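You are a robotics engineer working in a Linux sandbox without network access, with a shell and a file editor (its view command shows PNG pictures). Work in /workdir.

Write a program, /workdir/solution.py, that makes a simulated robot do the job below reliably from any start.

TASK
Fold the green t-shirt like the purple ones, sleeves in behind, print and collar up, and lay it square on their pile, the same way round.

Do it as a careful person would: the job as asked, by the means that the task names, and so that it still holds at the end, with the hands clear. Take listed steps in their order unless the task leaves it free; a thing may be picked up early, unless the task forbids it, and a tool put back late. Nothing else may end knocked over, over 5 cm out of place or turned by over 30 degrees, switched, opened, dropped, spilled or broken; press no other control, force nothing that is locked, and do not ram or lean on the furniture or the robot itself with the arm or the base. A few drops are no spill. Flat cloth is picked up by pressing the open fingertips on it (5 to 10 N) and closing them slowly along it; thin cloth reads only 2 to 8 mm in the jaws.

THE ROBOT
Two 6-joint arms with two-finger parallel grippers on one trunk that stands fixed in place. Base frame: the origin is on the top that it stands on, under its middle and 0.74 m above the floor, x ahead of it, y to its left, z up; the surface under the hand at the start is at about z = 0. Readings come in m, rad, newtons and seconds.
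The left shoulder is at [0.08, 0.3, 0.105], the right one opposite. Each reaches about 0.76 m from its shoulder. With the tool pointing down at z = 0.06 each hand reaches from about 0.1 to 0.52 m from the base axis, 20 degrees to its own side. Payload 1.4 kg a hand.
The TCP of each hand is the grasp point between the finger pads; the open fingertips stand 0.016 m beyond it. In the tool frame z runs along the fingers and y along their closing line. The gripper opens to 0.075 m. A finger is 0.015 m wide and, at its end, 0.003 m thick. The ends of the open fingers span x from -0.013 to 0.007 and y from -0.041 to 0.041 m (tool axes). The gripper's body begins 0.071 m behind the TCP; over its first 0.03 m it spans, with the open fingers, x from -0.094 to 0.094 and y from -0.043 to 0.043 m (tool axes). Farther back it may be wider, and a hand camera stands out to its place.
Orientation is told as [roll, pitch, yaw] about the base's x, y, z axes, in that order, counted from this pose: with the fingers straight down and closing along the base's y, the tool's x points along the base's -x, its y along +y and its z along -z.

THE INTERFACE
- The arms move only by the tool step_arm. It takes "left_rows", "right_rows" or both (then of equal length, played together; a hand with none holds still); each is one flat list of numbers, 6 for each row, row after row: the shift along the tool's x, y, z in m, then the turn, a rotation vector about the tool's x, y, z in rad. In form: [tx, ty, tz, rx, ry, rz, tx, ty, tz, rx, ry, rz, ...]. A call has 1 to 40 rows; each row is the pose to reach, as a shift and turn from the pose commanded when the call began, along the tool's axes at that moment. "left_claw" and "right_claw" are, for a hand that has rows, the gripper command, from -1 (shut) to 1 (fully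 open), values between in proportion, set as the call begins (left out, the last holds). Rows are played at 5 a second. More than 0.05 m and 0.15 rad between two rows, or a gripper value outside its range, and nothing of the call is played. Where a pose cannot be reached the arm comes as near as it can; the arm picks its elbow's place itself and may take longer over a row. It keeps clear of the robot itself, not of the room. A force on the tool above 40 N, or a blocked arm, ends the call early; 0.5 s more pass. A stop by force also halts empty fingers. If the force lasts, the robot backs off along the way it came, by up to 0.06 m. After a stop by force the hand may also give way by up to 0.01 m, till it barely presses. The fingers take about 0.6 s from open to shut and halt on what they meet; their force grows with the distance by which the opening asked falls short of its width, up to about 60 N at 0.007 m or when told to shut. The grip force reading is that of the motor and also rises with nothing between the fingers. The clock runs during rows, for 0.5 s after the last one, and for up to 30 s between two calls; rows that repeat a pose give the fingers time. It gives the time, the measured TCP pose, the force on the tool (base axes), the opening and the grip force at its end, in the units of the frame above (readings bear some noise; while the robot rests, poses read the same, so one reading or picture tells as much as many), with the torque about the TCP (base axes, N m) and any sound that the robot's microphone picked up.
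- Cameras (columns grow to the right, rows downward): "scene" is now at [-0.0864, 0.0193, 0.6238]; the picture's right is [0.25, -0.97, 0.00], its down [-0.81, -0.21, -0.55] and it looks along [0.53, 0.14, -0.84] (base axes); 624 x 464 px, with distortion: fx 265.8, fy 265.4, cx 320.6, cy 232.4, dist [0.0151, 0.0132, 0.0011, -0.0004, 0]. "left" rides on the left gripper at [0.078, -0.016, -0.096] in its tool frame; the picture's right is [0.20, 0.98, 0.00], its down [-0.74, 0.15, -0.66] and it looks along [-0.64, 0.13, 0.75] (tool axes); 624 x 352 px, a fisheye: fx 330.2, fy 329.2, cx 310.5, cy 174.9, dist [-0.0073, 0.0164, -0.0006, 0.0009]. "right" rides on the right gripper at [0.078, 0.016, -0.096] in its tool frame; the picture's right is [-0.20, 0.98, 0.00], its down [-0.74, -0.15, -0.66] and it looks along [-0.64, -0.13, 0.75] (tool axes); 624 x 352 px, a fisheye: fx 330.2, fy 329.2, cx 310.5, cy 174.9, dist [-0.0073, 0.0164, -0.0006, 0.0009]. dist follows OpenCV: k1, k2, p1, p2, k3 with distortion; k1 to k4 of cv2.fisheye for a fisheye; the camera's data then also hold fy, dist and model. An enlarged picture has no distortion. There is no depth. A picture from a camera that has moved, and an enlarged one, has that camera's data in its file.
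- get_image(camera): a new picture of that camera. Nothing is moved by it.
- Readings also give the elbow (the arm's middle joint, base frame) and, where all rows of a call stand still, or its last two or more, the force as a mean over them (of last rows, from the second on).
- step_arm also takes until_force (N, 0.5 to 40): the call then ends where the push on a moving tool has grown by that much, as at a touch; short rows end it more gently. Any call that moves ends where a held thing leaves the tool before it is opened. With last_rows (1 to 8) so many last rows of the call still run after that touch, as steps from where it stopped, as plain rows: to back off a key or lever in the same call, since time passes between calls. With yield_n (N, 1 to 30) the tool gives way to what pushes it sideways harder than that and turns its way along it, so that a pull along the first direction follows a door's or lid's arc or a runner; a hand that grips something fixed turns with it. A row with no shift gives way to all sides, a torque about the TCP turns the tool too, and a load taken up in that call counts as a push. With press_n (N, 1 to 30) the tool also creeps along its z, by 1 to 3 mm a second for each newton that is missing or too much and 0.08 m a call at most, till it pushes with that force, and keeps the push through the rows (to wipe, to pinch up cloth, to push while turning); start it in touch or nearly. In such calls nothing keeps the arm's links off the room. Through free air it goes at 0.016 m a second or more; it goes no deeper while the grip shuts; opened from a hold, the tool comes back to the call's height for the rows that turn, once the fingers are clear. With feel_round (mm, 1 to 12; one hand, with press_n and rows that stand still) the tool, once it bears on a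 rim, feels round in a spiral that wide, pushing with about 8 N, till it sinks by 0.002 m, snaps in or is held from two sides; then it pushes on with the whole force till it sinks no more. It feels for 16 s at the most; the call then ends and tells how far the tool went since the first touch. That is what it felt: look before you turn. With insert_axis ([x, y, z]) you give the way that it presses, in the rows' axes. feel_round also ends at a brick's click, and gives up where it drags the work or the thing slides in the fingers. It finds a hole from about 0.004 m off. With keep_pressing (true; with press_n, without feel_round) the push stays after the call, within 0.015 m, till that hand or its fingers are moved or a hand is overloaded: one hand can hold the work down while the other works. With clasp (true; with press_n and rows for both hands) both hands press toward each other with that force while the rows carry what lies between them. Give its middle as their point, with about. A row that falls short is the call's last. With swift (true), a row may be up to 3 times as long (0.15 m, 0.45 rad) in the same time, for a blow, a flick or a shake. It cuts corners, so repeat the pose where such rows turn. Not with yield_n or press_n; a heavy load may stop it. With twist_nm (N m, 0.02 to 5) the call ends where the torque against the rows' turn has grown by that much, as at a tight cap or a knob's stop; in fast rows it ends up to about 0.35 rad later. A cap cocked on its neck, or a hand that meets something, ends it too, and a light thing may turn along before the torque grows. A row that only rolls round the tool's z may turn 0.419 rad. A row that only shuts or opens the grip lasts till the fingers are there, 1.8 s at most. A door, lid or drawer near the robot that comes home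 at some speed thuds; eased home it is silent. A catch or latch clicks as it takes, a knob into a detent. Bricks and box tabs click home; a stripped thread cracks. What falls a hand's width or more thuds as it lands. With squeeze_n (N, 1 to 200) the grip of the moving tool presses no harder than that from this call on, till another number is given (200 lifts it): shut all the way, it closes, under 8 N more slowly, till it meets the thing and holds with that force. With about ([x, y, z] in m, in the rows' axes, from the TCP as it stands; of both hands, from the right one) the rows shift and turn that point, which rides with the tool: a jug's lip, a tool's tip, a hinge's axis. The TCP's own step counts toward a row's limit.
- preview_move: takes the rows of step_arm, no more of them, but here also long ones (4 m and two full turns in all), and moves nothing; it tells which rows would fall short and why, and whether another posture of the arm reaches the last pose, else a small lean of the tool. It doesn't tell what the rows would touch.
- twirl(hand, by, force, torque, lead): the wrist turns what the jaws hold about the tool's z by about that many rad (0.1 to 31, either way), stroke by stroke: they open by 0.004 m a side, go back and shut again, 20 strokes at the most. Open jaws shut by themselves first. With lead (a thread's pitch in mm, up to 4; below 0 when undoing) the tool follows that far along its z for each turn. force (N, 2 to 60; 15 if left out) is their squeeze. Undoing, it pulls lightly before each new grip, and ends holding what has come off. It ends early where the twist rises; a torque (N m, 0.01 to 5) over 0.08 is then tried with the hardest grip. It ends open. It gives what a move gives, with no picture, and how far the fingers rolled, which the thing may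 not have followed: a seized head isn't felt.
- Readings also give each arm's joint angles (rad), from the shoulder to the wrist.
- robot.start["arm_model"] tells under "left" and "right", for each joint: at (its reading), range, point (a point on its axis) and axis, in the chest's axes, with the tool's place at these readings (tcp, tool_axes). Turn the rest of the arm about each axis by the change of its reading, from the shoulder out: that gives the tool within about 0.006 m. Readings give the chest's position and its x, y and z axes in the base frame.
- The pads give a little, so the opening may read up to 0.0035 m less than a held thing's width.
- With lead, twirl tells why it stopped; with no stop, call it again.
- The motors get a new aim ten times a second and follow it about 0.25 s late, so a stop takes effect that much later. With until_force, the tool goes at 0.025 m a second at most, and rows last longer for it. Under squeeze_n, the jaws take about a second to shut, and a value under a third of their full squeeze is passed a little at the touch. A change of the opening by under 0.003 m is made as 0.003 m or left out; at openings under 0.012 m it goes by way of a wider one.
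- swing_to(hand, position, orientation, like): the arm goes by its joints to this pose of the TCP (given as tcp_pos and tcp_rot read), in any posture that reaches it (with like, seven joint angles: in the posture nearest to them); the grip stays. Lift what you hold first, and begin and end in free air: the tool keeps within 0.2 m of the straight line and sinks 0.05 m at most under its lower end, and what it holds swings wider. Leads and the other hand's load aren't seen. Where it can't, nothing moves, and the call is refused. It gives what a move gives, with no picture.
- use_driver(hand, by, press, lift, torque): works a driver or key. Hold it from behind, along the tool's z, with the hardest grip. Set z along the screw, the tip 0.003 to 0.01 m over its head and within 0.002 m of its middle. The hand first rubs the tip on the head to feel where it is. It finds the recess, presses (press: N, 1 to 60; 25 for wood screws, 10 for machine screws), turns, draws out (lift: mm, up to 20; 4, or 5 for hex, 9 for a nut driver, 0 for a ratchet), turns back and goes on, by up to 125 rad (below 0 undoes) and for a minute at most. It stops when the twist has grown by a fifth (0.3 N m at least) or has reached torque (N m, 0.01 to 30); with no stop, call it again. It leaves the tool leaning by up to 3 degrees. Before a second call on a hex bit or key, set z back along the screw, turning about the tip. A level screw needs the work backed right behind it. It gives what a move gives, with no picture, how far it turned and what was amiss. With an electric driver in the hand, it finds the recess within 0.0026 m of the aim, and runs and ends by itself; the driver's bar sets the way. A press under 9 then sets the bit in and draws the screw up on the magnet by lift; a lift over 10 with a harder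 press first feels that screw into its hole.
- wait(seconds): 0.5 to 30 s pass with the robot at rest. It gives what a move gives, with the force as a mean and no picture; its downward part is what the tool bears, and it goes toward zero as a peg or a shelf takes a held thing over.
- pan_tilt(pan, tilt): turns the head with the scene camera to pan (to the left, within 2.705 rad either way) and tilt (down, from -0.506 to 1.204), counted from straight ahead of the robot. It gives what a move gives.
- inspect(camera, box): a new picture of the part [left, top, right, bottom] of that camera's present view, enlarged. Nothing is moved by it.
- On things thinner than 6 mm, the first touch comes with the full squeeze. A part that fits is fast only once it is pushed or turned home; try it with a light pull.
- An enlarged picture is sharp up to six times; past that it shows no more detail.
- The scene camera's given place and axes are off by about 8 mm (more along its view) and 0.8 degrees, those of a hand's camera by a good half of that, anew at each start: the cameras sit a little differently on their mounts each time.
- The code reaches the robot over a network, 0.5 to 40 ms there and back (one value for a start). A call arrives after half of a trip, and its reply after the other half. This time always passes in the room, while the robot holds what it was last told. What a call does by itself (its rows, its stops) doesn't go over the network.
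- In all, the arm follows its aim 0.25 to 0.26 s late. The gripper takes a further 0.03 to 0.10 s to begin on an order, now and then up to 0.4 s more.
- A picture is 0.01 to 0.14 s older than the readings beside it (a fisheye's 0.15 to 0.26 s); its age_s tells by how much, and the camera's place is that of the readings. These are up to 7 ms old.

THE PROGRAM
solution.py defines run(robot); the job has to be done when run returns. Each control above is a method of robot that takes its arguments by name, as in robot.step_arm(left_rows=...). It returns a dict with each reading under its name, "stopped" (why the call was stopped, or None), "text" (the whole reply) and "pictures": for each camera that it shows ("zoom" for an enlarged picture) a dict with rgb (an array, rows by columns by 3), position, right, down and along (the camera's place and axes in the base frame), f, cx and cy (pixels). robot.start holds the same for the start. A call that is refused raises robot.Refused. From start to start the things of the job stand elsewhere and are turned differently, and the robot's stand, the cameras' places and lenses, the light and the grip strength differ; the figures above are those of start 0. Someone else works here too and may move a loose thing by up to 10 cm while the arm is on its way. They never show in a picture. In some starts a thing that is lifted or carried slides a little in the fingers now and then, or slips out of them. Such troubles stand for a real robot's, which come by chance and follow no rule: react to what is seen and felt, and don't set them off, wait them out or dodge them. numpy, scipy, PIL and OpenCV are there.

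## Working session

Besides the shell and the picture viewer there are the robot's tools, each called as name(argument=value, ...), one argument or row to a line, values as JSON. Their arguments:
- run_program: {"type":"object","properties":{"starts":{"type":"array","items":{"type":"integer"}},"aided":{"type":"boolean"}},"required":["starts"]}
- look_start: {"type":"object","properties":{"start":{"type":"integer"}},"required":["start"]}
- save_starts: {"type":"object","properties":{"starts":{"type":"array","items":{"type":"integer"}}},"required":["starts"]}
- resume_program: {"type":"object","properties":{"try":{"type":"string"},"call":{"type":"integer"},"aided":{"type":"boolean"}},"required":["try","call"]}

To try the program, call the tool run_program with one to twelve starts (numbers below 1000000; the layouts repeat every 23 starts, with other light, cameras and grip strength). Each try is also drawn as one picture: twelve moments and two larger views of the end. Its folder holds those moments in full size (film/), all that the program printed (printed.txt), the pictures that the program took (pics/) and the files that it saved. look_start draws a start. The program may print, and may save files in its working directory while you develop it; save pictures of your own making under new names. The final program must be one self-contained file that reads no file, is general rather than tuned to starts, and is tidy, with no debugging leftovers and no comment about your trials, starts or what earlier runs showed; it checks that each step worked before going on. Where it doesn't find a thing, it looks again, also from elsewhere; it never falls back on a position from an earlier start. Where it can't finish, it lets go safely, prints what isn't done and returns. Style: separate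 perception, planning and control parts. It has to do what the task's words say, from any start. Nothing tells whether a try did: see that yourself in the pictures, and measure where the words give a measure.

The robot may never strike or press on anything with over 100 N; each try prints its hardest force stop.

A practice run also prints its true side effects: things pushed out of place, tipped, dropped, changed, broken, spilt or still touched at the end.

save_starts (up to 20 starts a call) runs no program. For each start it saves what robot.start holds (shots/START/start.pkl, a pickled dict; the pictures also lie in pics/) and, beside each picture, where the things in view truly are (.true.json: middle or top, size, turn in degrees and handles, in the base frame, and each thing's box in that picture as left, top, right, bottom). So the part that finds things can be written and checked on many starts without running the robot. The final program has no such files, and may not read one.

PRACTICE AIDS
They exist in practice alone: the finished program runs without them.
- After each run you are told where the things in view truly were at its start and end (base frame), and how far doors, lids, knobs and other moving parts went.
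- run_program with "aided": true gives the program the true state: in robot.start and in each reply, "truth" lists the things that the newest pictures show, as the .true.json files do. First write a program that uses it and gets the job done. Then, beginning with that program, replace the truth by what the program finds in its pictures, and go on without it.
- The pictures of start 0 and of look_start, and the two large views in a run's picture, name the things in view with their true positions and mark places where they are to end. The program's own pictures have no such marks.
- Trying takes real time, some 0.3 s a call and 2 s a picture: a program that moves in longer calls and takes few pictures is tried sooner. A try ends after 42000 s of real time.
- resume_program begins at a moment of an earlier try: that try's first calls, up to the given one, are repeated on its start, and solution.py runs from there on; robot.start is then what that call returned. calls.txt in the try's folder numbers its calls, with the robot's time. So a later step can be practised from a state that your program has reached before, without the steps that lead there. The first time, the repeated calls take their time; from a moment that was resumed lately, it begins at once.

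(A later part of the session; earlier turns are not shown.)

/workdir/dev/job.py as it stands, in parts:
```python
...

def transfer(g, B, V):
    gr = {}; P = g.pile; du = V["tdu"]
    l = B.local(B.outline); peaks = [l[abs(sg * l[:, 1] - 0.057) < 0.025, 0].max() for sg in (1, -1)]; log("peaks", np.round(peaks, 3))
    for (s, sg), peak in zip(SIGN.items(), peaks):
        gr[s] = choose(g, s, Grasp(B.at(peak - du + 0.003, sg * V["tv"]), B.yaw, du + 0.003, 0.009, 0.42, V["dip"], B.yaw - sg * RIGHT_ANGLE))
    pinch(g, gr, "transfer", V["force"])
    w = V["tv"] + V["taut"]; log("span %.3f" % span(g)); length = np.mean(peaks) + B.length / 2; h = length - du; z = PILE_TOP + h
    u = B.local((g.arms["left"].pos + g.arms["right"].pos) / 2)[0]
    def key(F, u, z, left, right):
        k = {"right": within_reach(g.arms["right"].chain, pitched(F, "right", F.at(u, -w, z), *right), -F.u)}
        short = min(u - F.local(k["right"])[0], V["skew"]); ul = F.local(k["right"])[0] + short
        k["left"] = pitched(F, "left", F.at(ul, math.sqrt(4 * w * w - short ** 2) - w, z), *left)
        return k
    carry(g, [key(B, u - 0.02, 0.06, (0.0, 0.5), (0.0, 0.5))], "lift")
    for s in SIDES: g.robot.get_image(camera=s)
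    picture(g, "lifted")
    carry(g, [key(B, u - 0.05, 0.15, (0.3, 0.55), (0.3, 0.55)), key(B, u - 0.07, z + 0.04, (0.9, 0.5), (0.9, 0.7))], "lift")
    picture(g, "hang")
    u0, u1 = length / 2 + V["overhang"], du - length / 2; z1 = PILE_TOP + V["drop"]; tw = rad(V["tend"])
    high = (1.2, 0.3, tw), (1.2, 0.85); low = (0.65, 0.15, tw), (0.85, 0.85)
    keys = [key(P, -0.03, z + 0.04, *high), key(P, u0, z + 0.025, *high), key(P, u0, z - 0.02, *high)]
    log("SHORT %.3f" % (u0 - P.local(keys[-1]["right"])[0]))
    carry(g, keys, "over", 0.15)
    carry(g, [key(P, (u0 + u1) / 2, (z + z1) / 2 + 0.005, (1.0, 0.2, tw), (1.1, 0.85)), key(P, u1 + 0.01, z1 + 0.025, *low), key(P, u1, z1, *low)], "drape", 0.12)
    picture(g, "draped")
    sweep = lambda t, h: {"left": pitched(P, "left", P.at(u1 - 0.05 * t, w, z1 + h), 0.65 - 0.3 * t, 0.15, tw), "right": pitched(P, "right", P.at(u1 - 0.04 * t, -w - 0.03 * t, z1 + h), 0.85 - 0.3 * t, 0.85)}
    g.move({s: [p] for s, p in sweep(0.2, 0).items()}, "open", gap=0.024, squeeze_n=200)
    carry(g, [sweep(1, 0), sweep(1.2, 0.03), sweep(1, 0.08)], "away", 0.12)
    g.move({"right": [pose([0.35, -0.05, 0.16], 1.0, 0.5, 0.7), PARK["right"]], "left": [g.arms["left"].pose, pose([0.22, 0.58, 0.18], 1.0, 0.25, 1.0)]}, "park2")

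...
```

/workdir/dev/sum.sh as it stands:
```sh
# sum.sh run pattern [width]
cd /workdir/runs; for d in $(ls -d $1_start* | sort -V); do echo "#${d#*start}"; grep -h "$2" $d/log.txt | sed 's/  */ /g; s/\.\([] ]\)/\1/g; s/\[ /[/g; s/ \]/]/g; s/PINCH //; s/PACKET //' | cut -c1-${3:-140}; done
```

```bash
cd /workdir/dev && bash sum.sh 018 "PINCH tr\|RESULT\|SHORT\|PACKET pl" 170 | tr '\n' ' ' | sed 's/#/\n#/g; s/transfer //g; s/placed \[[^]]*\] yaw [^ ]*//g'; python3 tv.py 5 0.05 0.22,0.66,0.17,0.58 0.72 018/0,1,3,4,6,9,13,5,7,11:placed
```

```text
#0 left gap 0.0070 moved 23 miss [-3 2 7] right gap 0.0070 moved 27 miss [-2 -3 6] SHORT 0.057  size 0.220 0.242 beyond 0.012 -0.024 RESULT [-0.009 -0.008] 11.0 
#1 left gap 0.0050 moved 21 miss [-4 1 8] right gap 0.0072 moved 18 miss [-1 -2 11] SHORT 0.033  size 0.239 0.226 beyond 0.010 -0.017 RESULT [-0.018 0.005] 4.5 
#2 left gap 0.0000 moved 3 miss [-1 3 11] right gap 0.0038 moved 16 miss [3 -2 13] 
#3 left gap 0.0076 moved 27 miss [-4 2 8] right gap 0.0065 moved 26 miss [-4 -1 8] SHORT 0.000  size 0.222 0.271 beyond 0.014 -0.025 RESULT [0.008 -0.01] 3.8 
#4 left gap 0.0044 moved 17 miss [0 2 10] right gap 0.0051 moved 22 miss [0 -2 7] SHORT 0.000  size 0.219 0.229 beyond 0.014 -0.017 RESULT [-0.008 -0.019] -8.8 
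#5 left gap 0.0050 moved 15 miss [-1 1 13] right gap 0.0043 moved 21 miss [5 1 14] SHORT 0.036  size 0.172 0.328 beyond 0.020 -0.021 RESULT [-0.059 -0.073] -16.7 
#6 left gap 0.0063 moved 27 miss [-5 4 4] right gap 0.0077 moved 28 miss [-4 -3 7] SHORT 0.003  size 0.224 0.222 beyond 0.013 -0.015 RESULT [0.005 0.001] 16.1 
#7 left gap 0.0047 moved 11 miss [-4 3 9] right gap 0.0050 moved 21 miss [-1 -2 9] SHORT -0.000  size 0.216 0.256 beyond 0.018 -0.023 RESULT [0.002 -0.003] -1.7 
#8 left gap 0.0000 moved 5 miss [5 1 13] right gap 0.0000 moved 4 miss [2 -3 11] 
#9 left gap 0.0050 moved 19 miss [-1 1 2] right gap 0.0072 moved 23 miss [-0 -1 9] SHORT -0.000  size 0.257 0.213 beyond 0.012 -0.020 RESULT [-0.011 0.008] 12.9 
#11 left gap 0.0046 moved 25 miss [-1 2 12] right gap 0.0061 moved 21 miss [-0 -3 12] SHORT -0.000  size 0.291 0.220 beyond 0.027 -0.038 RESULT [0.024 -0.011] -2.9 
#13 left gap 0.0079 moved 12 miss [-1 1 8] right gap 0.0040 moved 18 miss [-6 -4 10] SHORT 0.000  size 0.193 0.255 beyond 0.023 -0.022 RESULT [0.013 -0.006] 7.5 
```

View /workdir/pics/m.png

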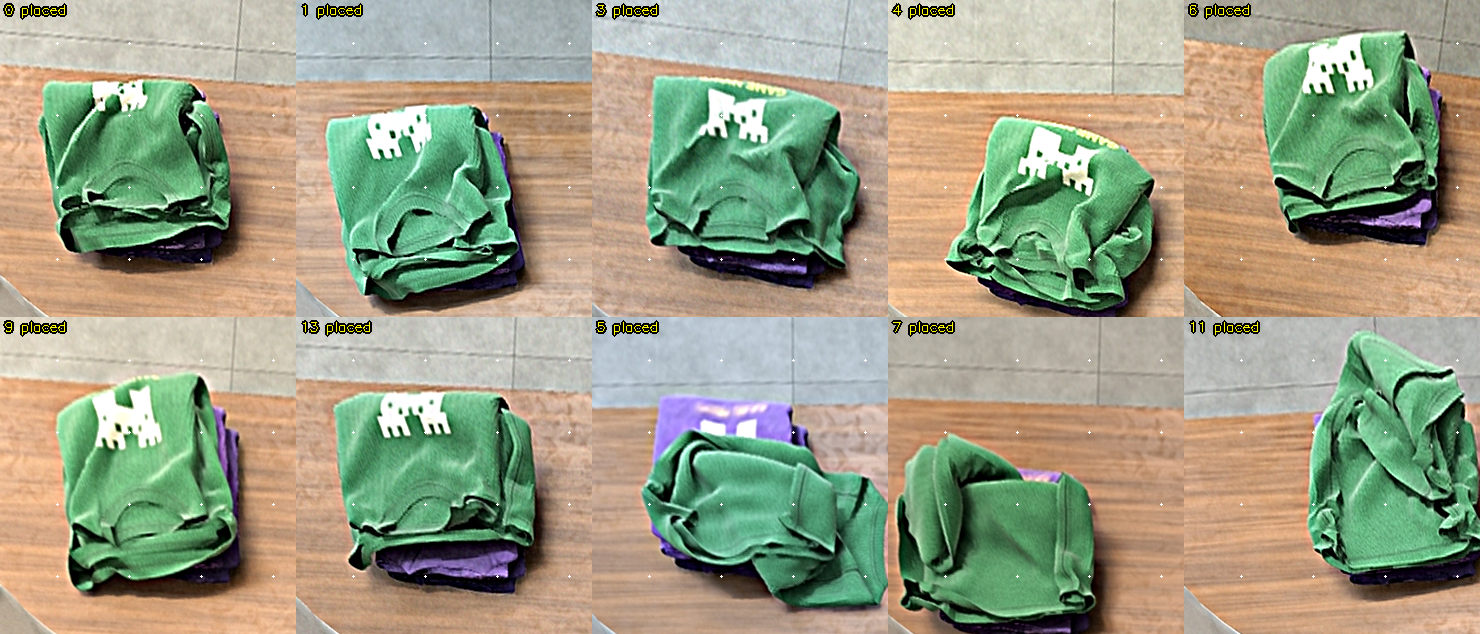

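```bash
cd /workdir/dev && python3 tv.py 7 0.012 0.15,0.51,-0.18,0.18 0.58 018/0,1,3,4,6,9,13:folded 018/0,1,3,4,6,9,13:turned; cp ../pics/m.png ../pics/m1.png; python3 - <<'E'
import cv2,glob,numpy as np
ims=[]
for k in (0,1,3,4,6,9,13):
    f=sorted(glob.glob(f'/workdir/runs/018_start{k}/pics/*zoom.png'))[-3]; im=cv2.imread(f); h,w=im.shape[:2]
    ims.append(cv2.resize(im[:int(w*.42),int(w*.42):int(w*.84)],(209,209),interpolation=cv2.INTER_AREA))
a=cv2.imread('/workdir/pics/m1.png'); b=np.hstack(ims); w=min(a.shape[1],b.shape[1])
cv2.imwrite('/workdir/pics/m.png',np.vstack([a[:,:w],np.clip(b[:,:w]*1.4,0,255).astype(np.uint8)]))
E
```

```text
(no output)
```

View /workdir/pics/m.png

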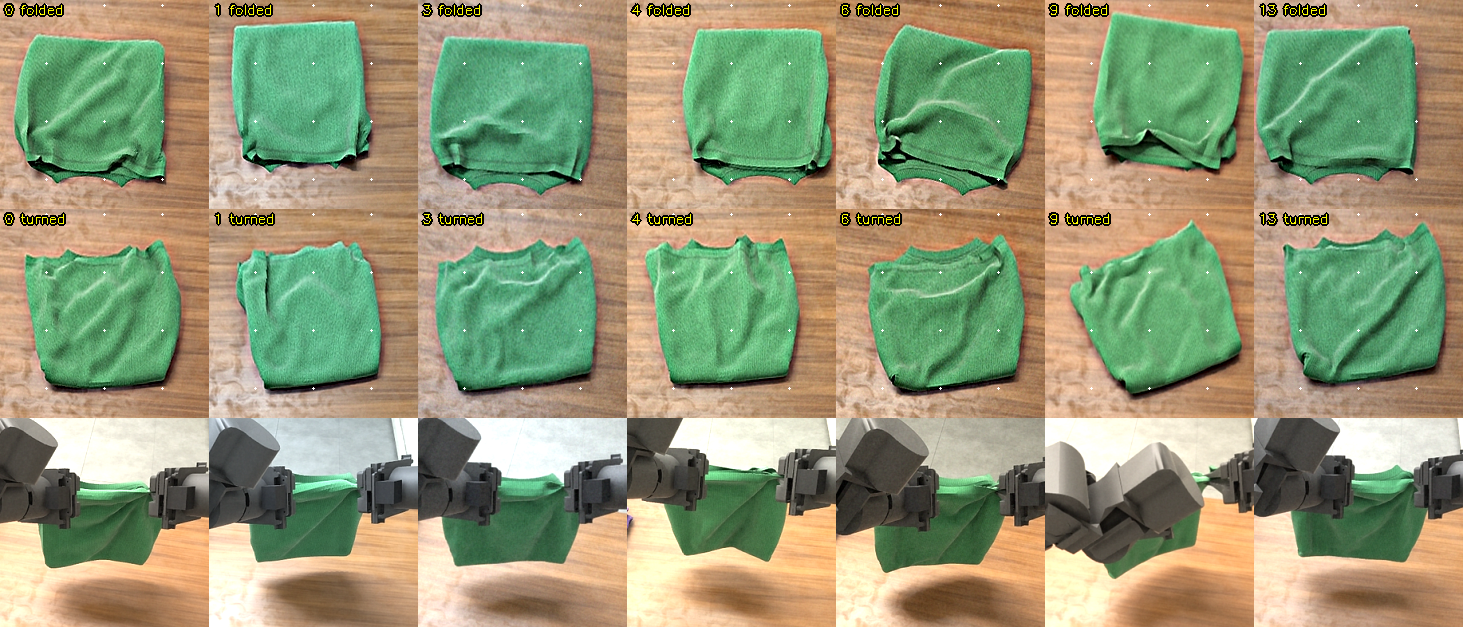

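```bash
cd /workdir/dev && ls -la && wc -l *.py && cat kin.py ctl.py
```

```text
total 16732
drwxr-xr-x 3 agent agent     4096 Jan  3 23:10 .
drwxr-xr-x 7 agent agent     4096 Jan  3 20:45 ..
-rw-r--r-- 1 agent agent      817 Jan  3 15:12 cchk.py
-rw-r--r-- 1 agent agent 16953526 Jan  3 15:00 cdata.pkl
-rw-r--r-- 1 agent agent     1310 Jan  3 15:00 cdata.py
-rw-r--r-- 1 agent agent     1024 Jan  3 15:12 cfit.npy
-rw-r--r-- 1 agent agent     2378 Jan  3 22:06 cfit.py
-rw-r--r-- 1 agent agent     1757 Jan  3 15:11 cfit2.py
-rw-r--r-- 1 agent agent     1059 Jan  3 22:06 coll.py
-rw-r--r-- 1 agent agent     5075 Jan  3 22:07 ctl.py
-rw-r--r-- 1 agent agent     2449 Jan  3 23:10 dry.py
-rw-r--r-- 1 agent agent     1481 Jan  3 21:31 e10.py
-rw-r--r-- 1 agent agent     1139 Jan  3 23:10 e11.py
-rw-r--r-- 1 agent agent     1042 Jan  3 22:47 e12.py
-rw-r--r-- 1 agent agent     3304 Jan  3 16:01 e8.py
-rw-r--r-- 1 agent agent     1105 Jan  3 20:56 e9.py
-rw-r--r-- 1 agent agent    12847 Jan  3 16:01 exp2.py
-rw-r--r-- 1 agent agent     1578 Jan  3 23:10 expl.py
-rw-r--r-- 1 agent agent     2711 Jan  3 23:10 fake.py
-rw-r--r-- 1 agent agent    16528 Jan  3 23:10 job.py
-rw-r--r-- 1 agent agent     3652 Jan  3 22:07 kin.py
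-rw-r--r-- 1 agent agent     3354 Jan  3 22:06 kin0.py
-rw-r--r-- 1 agent agent     1328 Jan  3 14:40 mm.py
-rw-r--r-- 1 agent agent      840 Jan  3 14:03 mont.py
drwxr-xr-x 3 agent agent     4096 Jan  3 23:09 old
-rw-r--r-- 1 agent agent      301 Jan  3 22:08 paths.py
-rw-r--r-- 1 agent agent    10136 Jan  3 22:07 per.py
-rw-r--r-- 1 agent agent     1278 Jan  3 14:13 per0.py
-rw-r--r-- 1 agent agent      668 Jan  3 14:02 reach.py
-rw-r--r-- 1 agent agent      244 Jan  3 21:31 sum.sh
-rw-r--r-- 1 agent agent     1163 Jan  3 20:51 t1.py
-rw-r--r-- 1 agent agent     1154 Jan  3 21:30 t2.py
-rw-r--r-- 1 agent agent     1507 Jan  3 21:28 tv.py
-rw-r--r-- 1 agent agent      852 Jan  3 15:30 wm.py
   15 cchk.py
   24 cdata.py
   37 cfit.py
   29 cfit2.py
   19 coll.py
  105 ctl.py
   33 dry.py
   20 e10.py
   19 e11.py
   13 e12.py
   43 e8.py
   15 e9.py
  200 exp2.py
   22 expl.py
   46 fake.py
  275 job.py
  103 kin.py
   81 kin0.py
   22 mm.py
   15 mont.py
    6 paths.py
  202 per.py
   22 per0.py
   16 reach.py
   18 t1.py
   17 t2.py
   22 tv.py
   14 wm.py
 1453 total
import math
import re

import cv2
import numpy as np
from scipy.optimize import least_squares
from scipy.spatial import cKDTree
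from scipy.spatial.transform import Rotation

SIDES = ("left", "right")
SIGN = {"left": 1, "right": -1}
RIGHT_ANGLE = math.pi / 2
UP = np.array([0.0, 0.0, 1.0])
DOWN = np.diag([-1.0, 1.0, -1.0])
TIP = np.array([-0.003, 0.0, 0.016])
rad = math.radians
LOG = open("log.txt", "w", buffering=1)

def log(*a):
    print(*a, file=LOG)

def unit(angle):
    return np.array([math.cos(angle), math.sin(angle), 0.0])

def azimuth(vector):
    return math.atan2(vector[1], vector[0])

def wrap(angle):
    return (angle + math.pi) % (2 * math.pi) - math.pi

def rot(vector):
    return cv2.Rodrigues(np.asarray(vector, float))[0]

def rotvec(R):
    return Rotation.from_matrix(R).as_rotvec()

def pose(point, yaw, tilt=0.0, toward=0.0):
    """A hand's pose: the fingertips' place, the yaw, and how far the fingers lean toward x and y."""
    return np.r_[point, yaw, tilt * unit(toward)[:2]]

def shifted(p, by):
    return np.r_[p[:3] + by, p[3:]]

def tool_axes(p):
    return rot([p[5], -p[4], 0]) @ rot(p[3] * UP) @ DOWN

def to_pose(point, R, near_yaw):
    p = pose(point, near_yaw, math.acos(np.clip(-R[2, 2], -1, 1)), azimuth(R[:, 2]))
    p[3] -= azimuth(tool_axes(p).T @ R[:, 0])
    return p

class Chain:
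    """The kinematics of one arm, up to the fingertips."""
    ELBOW = 0.5

    def __init__(self, model, chest):
        self.live = [i for i, a in enumerate(model["axis"]) if np.linalg.norm(a) > 0.5]
        self.at, self.range, self.axis, self.point = (np.array([model[key][i] for i in self.live], float) for key in ("at", "range", "axis", "point"))
        self.axis /= np.linalg.norm(self.axis, axis=1)[:, None]
        self.point += chest
        self.tool = Rotation.from_matrix(np.array(model["tool_axes"]).T).as_matrix()
        self.tip = np.array(model["tcp"]) + chest + self.tool @ TIP

    def forward(self, q):
        R, t = np.eye(3), np.zeros(3)
        axes, points = [], []
        for a, p, d in zip(self.axis, self.point, q - self.at):
            axes.append(R @ a)
            points.append(R @ p + t)
            turn = rot(a * d)
            t = t + R @ (p - turn @ p)
            R = R @ turn
        return R @ self.tip + t, R @ self.tool, np.array(axes), np.array(points)

    def bearing(self, point):
        return azimuth(point[:3] - self.point[0])

    def rough_yaw(self, q):
        return q[[0, 5]] @ self.axis[[0, 5], 2]

    def nearest(self, goal, q=None):
        """Joint angles that put the fingertips at a pose's place, turned as nearly as the joints allow, and what they miss."""
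        if q is None:
            q = self.at.copy()
            q[[0, 5]] = np.diff([0, self.bearing(goal), goal[3]]) * self.axis[[0, 5], 2]
        lo, hi = self.range[:, 0] + 0.06, self.range[:, 1] - 0.06
        lo[2] = self.ELBOW
        q, R = np.clip(q, lo, hi), tool_axes(goal)
        for _ in range(60):
            p, Rq, axes, points = self.forward(q)
            off, turned = goal[:3] - p, rotvec(R @ Rq.T)
            J = np.vstack([np.cross(axes, p - points).T, 0.02 * axes.T])
            while True:
                dq = np.linalg.solve(J.T @ J + 2e-5 * np.eye(6), J.T @ np.r_[off, 0.02 * turned])
                stuck = ((q <= lo) & (dq < 0)) | ((q >= hi) & (dq > 0))
                if not stuck.any():
                    break
                J[:, stuck] = 0
            step = np.abs(dq).max()
            if step < 3e-4:
                break
            q = np.clip(q + dq * min(1, 0.3 / step), lo, hi)
        return q, np.linalg.norm(off), np.linalg.norm(turned)

ROW_TIME = 0.2
PLAY = np.array([0.005, 0.022, 0.016, 0.019, 0.015, 0.012])
STIFFNESS = np.array([80.0, 80.0, 80.0, 10.0, 10.0, 10.0])

class Blocked(Exception):
    pass

class Arm:
    def __init__(self, side, start):
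        self.side = side
        self.chain = Chain(start["arm_model"][side], np.array(start["chest position"]))
        self.read(start)
        self.sent = self.q.copy()
        self.camera_offsets = []

    def read(self, reply):
        self.q = np.array(reply[self.side + "_joint angles"])[self.chain.live]
        self.R = Rotation.from_euler("xyz", reply[self.side + "_tcp_rot"]).as_matrix() @ DOWN
        self.pos = np.array(reply[self.side + "_tcp_pos"]) + self.R @ TIP
        self.pose = to_pose(self.pos, self.R, self.chain.rough_yaw(self.q))
        self.gap = reply[self.side + "_finger_gap"]

    def tcp(self, q):
        p, R = self.chain.forward(q)[:2]
        return p - R @ TIP, R

    def rows(self, aims):
        p0, R0 = self.tcp(self.sent)
        return [float(v) for p, R in map(self.tcp, aims) for v in np.r_[R0.T @ (p - p0), rotvec(R0.T @ R)]]

    def joints(self, path):
        out = [self.q]
        for goal in path:
            out.append(self.chain.nearest(goal, out[-1])[0])
        return out[1:]

    def aims(self, wanted, push=0.0, hold=2):
        """Joint aims that lead the wanted angles by the joints' friction, and end in a downward push."""
        lead = np.clip(self.sent - self.q, -PLAY, PLAY)
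        before, out = self.q, []
        for q in wanted:
            lead = np.clip(lead + 5 * (q - before), -PLAY, PLAY)
            before = q
            out.append(q + lead)
        if push:
            p, _, axes, points = self.chain.forward(before)
            give = np.cross(axes, p - points) @ (-push * UP) / STIFFNESS
            out += [before + give + np.clip(3 * give, -PLAY, PLAY)] * hold
        return [np.clip(q, self.chain.range[:, 0] + 0.025, self.chain.range[:, 1] - 0.025) for q in out]

class Rig:
    def __init__(self, robot):
        self.robot = robot
        self.arms = {s: Arm(s, robot.start) for s in SIDES}

    def play(self, aims, tag="", gap=None, **options):
        """Send joint aims as rows, split where a step would be too long."""
        n = max(len(a) for a in aims.values())
        aims = {s: [self.arms[s].sent] + a + [a[-1]] * (n - len(a)) for s, a in aims.items()}
        rows = {s: [] for s in aims}
        for k in range(n):
            parts = 1
            for s, a in aims.items():
                (p0, R0), (p1, R1) = map(self.arms[s].tcp, a[k:k + 2])
                parts = max(parts, math.ceil(np.linalg.norm(p1 - p0) / 0.047), math.ceil(np.linalg.norm(rotvec(R0.T @ R1)) / 0.14))
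            for s, a in aims.items():
                rows[s] += [a[k] + (a[k + 1] - a[k]) * i / parts for i in range(1, parts + 1)]
        for first in range(0, len(rows[s]), 40):
            call = dict(options)
            for s, qs in rows.items():
                arm = self.arms[s]
                call[s + "_rows"] = arm.rows(qs[first:first + 40])
                if gap is not None:
                    call[s + "_claw"] = 2 * gap / 0.075 - 1
                arm.sent = qs[first:first + 40][-1]
            r = self.robot.step_arm(**call)
            for arm in self.arms.values():
                arm.read(r)
            extra = [l for l in r['text'].split('\n') if not (l.startswith(('left_', 'right_', 'chest', 'head', 'clock')) or 'joints allow' in l)]
            log(tag, 't=%.1f' % r['clock'], r['stopped'] or '', *['| %s %s F %s gap %.4f' % (s[0], self.arms[s].pos.round(4), r[s + '_ft_force'], r[s + '_finger_gap']) for s in aims], *extra)
            short = max(map(float, re.findall(r"short by ([0-9.]+) m", r["text"])), default=0.0)
            if r["stopped"] or short > 0.006:
                for s in aims:
                    self.arms[s].sent = self.arms[s].q.copy()
                raise Blocked(r["stopped"] or tag + ": " + " ".join(extra)[50:200])

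    def follow(self, paths, tag="", push=0.0, **options):
        self.play({s: self.arms[s].aims(self.arms[s].joints(p), push) for s, p in paths.items()}, tag, **options)
        log('      err', *['%s %s %s' % (s[0], ((self.arms[s].pos - p[-1][:3]) * 1000).round(), np.degrees(self.arms[s].pose[3:] - p[-1][3:]).round()) for s, p in paths.items()])

    def move(self, goals, tag="", speed=0.22, **options):
        """Straight lines through each hand's list of poses, the hands in step."""
        at = {s: self.arms[s].pose for s in goals}
        paths = {s: [] for s in goals}
        for k in range(max(len(g) for g in goals.values())):
            to = {s: g[min(k, len(g) - 1)] for s, g in goals.items()}
            n = max(steps(to[s] - at[s], speed) for s in goals)
            for s in goals:
                paths[s] += list(np.linspace(at[s], to[s], n + 1)[1:])
            at = to
        self.follow(paths, tag, **options)

def steps(change, speed):
    return max(1, math.ceil(np.linalg.norm(change[:3]) / (speed * ROW_TIME)), math.ceil(np.linalg.norm(change[3:]) / 0.13))
```

```bash
cd /workdir/dev && cat per.py
```

```text
class Frame:
    """A place on the table: u runs from collar to hem, v to the left of that."""
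    def __init__(self, origin, yaw):
        self.o, self.yaw = np.r_[origin[:2], 0.0], yaw
        self.u, self.v = unit(yaw), unit(yaw + math.pi / 2)

    def at(self, u, v, z=0.0):
        return self.o + u * self.u + v * self.v + np.array([0, 0, z])

    def local(self, p):
        d = np.asarray(p, float)[..., :2] - self.o[:2]
        return np.stack([d @ self.u[:2], d @ self.v[:2]], -1)

def project(pic, P):
    d = P - np.asarray(pic["position"])
    depth = np.maximum(d @ pic["along"], 1e-3)
    x, y = d @ pic["right"] / depth, d @ pic["down"] / depth
    if pic.get("model") == "fisheye":
        r = np.hypot(x, y) + 1e-9
        t = np.arctan(r)
        s = t * (1 + sum(k * t ** (2 * i + 2) for i, k in enumerate(pic["dist"]))) / r
        x, y = x * s, y * s
    elif pic.get("dist") is not None:
        k1, k2, p1, p2, k3 = pic["dist"]
        r2 = np.minimum(x * x + y * y, 4.0)
        s = 1 + k1 * r2 + k2 * r2 ** 2 + k3 * r2 ** 3
        x, y = x * s + 2 * p1 * x * y + p2 * (r2 + 2 * x * x), y * s + p1 * (r2 + 2 * y * y) + 2 * p2 * x * y
    return np.stack([pic["cx"] + pic["f"] * x, pic["cy"] + pic.get("fy", pic["f"]) * y], -1)

class Plan:
    """A picture laid out on a level plane, as seen from above."""
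    def __init__(self, pic, frame, u_range, v_range, z=0.003, cell=0.0015):
        self.frame, self.cell, self.z = frame, cell, z
        self.corner = np.array([u_range[1], v_range[1]])
        U, V = np.meshgrid(np.arange(u_range[1], u_range[0], -cell), np.arange(v_range[1], v_range[0], -cell), indexing="ij")
        self.U, self.V = U, V
        px = project(pic, frame.at(0, 0, z) + U[..., None] * frame.u + V[..., None] * frame.v).astype(np.float32)
        rgb = cv2.GaussianBlur(np.asarray(pic["rgb"], np.float32), (0, 0), 0.7)
        self.rgb = cv2.remap(rgb, px[..., 0], px[..., 1], cv2.INTER_LINEAR)
        r, g, b = np.moveaxis(self.rgb, -1, 0)
        total = r + g + b + 15
        self.green = self.clean(((g - r) / total > 0.07) & ((g - b) / total > 0.03))
        self.purple = self.clean(((b - g) / total > 0.075) & ((r - g) / total > 0.01))
        self.wood = self.clean(((r - g) / total > 0.06) & ((g - b) / total > 0.02))

    @staticmethod
    def clean(mask):
        return cv2.morphologyEx(mask.astype(np.uint8), cv2.MORPH_OPEN, np.ones((3, 3), np.uint8)) > 0

    def outline(self, mask):
        """The outline of the mask's largest piece, as (u, v) points."""
        found = cv2.findContours(mask.astype(np.uint8), cv2.RETR_EXTERNAL, cv2.CHAIN_APPROX_NONE)[0]
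        if not found:
            return np.zeros((0, 2))
        return self.corner - max(found, key=cv2.contourArea)[:, 0, ::-1] * self.cell

    def printed(self, colour):
        """The largest piece of a colour, with the print that lies within it."""
        mask = getattr(self, colour)
        hull = np.zeros(mask.shape, np.uint8)
        cells = np.round((self.corner - self.outline(mask)) / self.cell).astype(np.int32)
        if len(cells):
            cv2.fillConvexPoly(hull, cv2.convexHull(cells[:, ::-1].copy()), 1)
        white = cv2.dilate((self.rgb.min(axis=2) > 170).astype(np.uint8) & hull, np.ones((49, 49), np.uint8)) > 0
        return (hull > 0) & (mask | white)

    def tip(self, toward, around, radius):
        """The point, a little inside the green cloth near a place, that lies farthest toward an azimuth."""
        depth = cv2.distanceTransform(self.green.astype(np.uint8), cv2.DIST_L2, 5) * self.cell
        points = np.stack([self.U, self.V], -1)[(depth > 0.004) & (np.hypot(self.U - around[0], self.V - around[1]) < radius)]
        if len(points) < 50:
            return None
        reach = points @ unit(toward)[:2]
        tip = points[reach > reach.max() - 0.002].mean(axis=0)
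        return np.r_[tip, 0.0] if np.linalg.norm(tip - around[:2]) < radius - 0.005 else None

HALF_SHIRT = np.array([(0.0, 0.0), (-0.003, 0.03), (-0.016, 0.057), (-0.004, 0.075), (0.031, 0.165), (0.099, 0.279), (0.112, 0.281), (0.204, 0.223), (0.188, 0.1825), (0.484, 0.1825)])
TABLE = Frame(np.zeros(2), 0.0)

def trace(polygon, step=0.002):
    points = []
    for a, b in zip(polygon, np.roll(polygon, -1, 0)):
        n = max(1, int(np.linalg.norm(b - a) / step))
        points.append(a + np.outer(np.arange(n) / n, b - a))
    return np.vstack(points)

SHIRT = np.vstack([HALF_SHIRT, HALF_SHIRT[:0:-1] * [1, -1]])

def fit_shirt(points):
    """Fit the flat shirt's outline to outline points: its frame, scale and the share of points that fit."""
    model = trace(SHIRT) @ [1, 1j]
    seen = points[::2] @ [1, 1j]
    tree = cKDTree(np.c_[model.real, model.imag])
    best = None
    for yaw in np.arange(0, 2 * math.pi, math.pi / 4):
        a = np.exp(1j * yaw)
        b = seen.mean() - a * model.mean()
        for k in range(60):
            local = (seen - b) / a
            dist, index = tree.query(np.c_[local.real, local.imag])
            w = 1 / (1 + (dist / max(0.004, 0.05 * 0.85 ** k)) ** 2) ** 2
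            m, s = model[index], seen
            m0, s0 = np.average(m, weights=w), np.average(s, weights=w)
            a = np.sum(w * (s - s0) * np.conj(m - m0)) / np.sum(w * abs(m - m0) ** 2)
            if k < 20:
                a /= abs(a)
            b = s0 - a * m0
        share = np.mean(dist < 0.006)
        if best is None or share > best[2]:
            best = Frame(np.array([b.real, b.imag]), float(np.angle(a))), abs(a), share
    return best

def fingertip_offset(pic, tcp, R, gap):
    """How far, in tool axes, the hand camera sits from its given place, told from where it shows the fingertips."""
    tips = tcp + np.array([[0.007, y * (gap / 2 + 0.0015), 0.016] for y in (-1, 1)]) @ R.T
    expected = project(pic, tips)
    value = cv2.GaussianBlur(np.asarray(pic["rgb"], np.float32).max(axis=2), (0, 0), 1.0)
    found = []
    for x, y in expected.astype(int):
        patch = value[y - 35:y + 45, x - 32:x + 32]
        if patch.shape != (80, 64):
            return None
        dark = patch < 0.5 * (np.percentile(patch, 3) + np.median(patch[:25]))
        labels = cv2.connectedComponents(dark.astype(np.uint8))[1]
        rows, cols = np.nonzero(labels == np.bincount(labels[-1], minlength=2)[1:].argmax() + 1)
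        if len(rows) == 0 or rows.min() == 0:
            return None
        found.append([x - 32 + cols[rows <= rows.min() + 3].mean(), y - 35 + rows.min()])
    miss = np.array(found) - expected
    if np.linalg.norm(miss[0] - miss[1]) > 10:
        return None
    dx, dy = miss.mean(axis=0) * np.linalg.norm(tips.mean(axis=0) - pic["position"]) / pic["f"]
    return -R.T @ (dx * np.asarray(pic["right"]) + dy * np.asarray(pic["down"]))

class Box(Frame):
    """The rectangle that fits an outline, with its origin in the middle and turned least from a yaw."""
    def __init__(self, outline, yaw):
        centre, size, angle = cv2.minAreaRect((outline * 1000).astype(np.float32))
        quarters = round((yaw - math.radians(angle)) / (math.pi / 2))
        guess = np.r_[np.r_[centre, np.roll(size, quarters)] / 1000, math.radians(angle) + quarters * math.pi / 2]
        beyond = lambda x: (np.abs(Frame(x, x[4]).local(outline)) - x[2:4] / 2).max(axis=1)
        x = least_squares(beyond, guess, loss="soft_l1", f_scale=0.003).x
        super().__init__(x, x[4])
        self.length, self.width = x[2:4]
        self.outline, self.beyond = outline, beyond(x)

class SceneCamera:
    """The head camera, with the error of its mount worked out from the shirt's shape and from what the hands touch."""
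    AREA = ((-0.05, 0.7), (-0.45, 0.62))
    SPREAD = np.array([0.008, 0.008, 0.012, 0.012, 0.012, 0.012])

    def __init__(self, robot):
        self.robot = robot
        robot.pan_tilt(pan=0.1, tilt=1.0)
        self.view = robot.get_image(camera="scene")["pictures"]["scene"]
        self.centre = np.asarray(self.view["position"], float)
        self.error = np.zeros(6)
        self.touched = []

    def picture(self, area=((0.0, 0.66), (-0.36, 0.56))):
        px = project(self.view, np.array([[x, y, 0] for x in area[0] for y in area[1]]))
        px = np.clip(px, 0, np.array(self.view["rgb"].shape[1::-1]) - 1)
        pic = self.robot.inspect(camera="scene", box=[int(v) for v in np.r_[px.min(axis=0), px.max(axis=0)]])
        self.reply = pic
        pic = pic["pictures"]["zoom"]
        axes = {k: rot(self.error[3:]) @ pic[k] for k in ("right", "down", "along")}
        return dict(pic, position=pic["position"] + self.error[:3], **axes)

    def rays(self, points, z):
        points = np.atleast_2d(points)[:, :2]
        return (np.c_[points, np.full(len(points), z)] - self.centre - self.error[:3]) @ rot(self.error[3:])

    def land(self, rays, z, error):
        centre, rays = self.centre + error[:3], rays @ rot(error[3:]).T
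        return (centre + rays * ((z - centre[2]) / rays[:, 2:]))[:, :2]

    def learn_shape(self, outline, frame, scale):
        self.tree = cKDTree(trace(SHIRT, 0.0003))
        points = outline[::8]
        self.shape = self.rays(points[self.tree.query(frame.local(points) / scale)[0] < 0.008], CLOTH), frame
        self.refit()

    def learn_point(self, seen, touched, spread):
        self.touched.append((self.rays(seen, CLOTH), touched[:2], spread))
        self.refit()

    def refit(self):
        rays, frame = self.shape
        def misfit(x):
            shape = self.tree.query(Frame(x[6:], x[8]).local(self.land(rays, CLOTH, x[:6])))[0] / 0.005
            touches = [(self.land(ray, CLOTH, x[:6])[0] - point) / spread for ray, point, spread in self.touched]
            return np.concatenate([x[:6] / self.SPREAD, shape] + touches)
        self.error = least_squares(misfit, np.r_[np.zeros(6), frame.o[:2], frame.yaw], max_nfev=30).x[:6]

CLOTH = 0.003
PILE_TOP = 0.042

def footprint(pic, colour, low, high):
    """The outline of a flat thing whose sides stand between two heights."""
    plans = [Plan(pic, TABLE, *SceneCamera.AREA, z=z) for z in (low, high)]
    return plans[0].outline(plans[0].printed(colour) & plans[1].printed(colour))
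```

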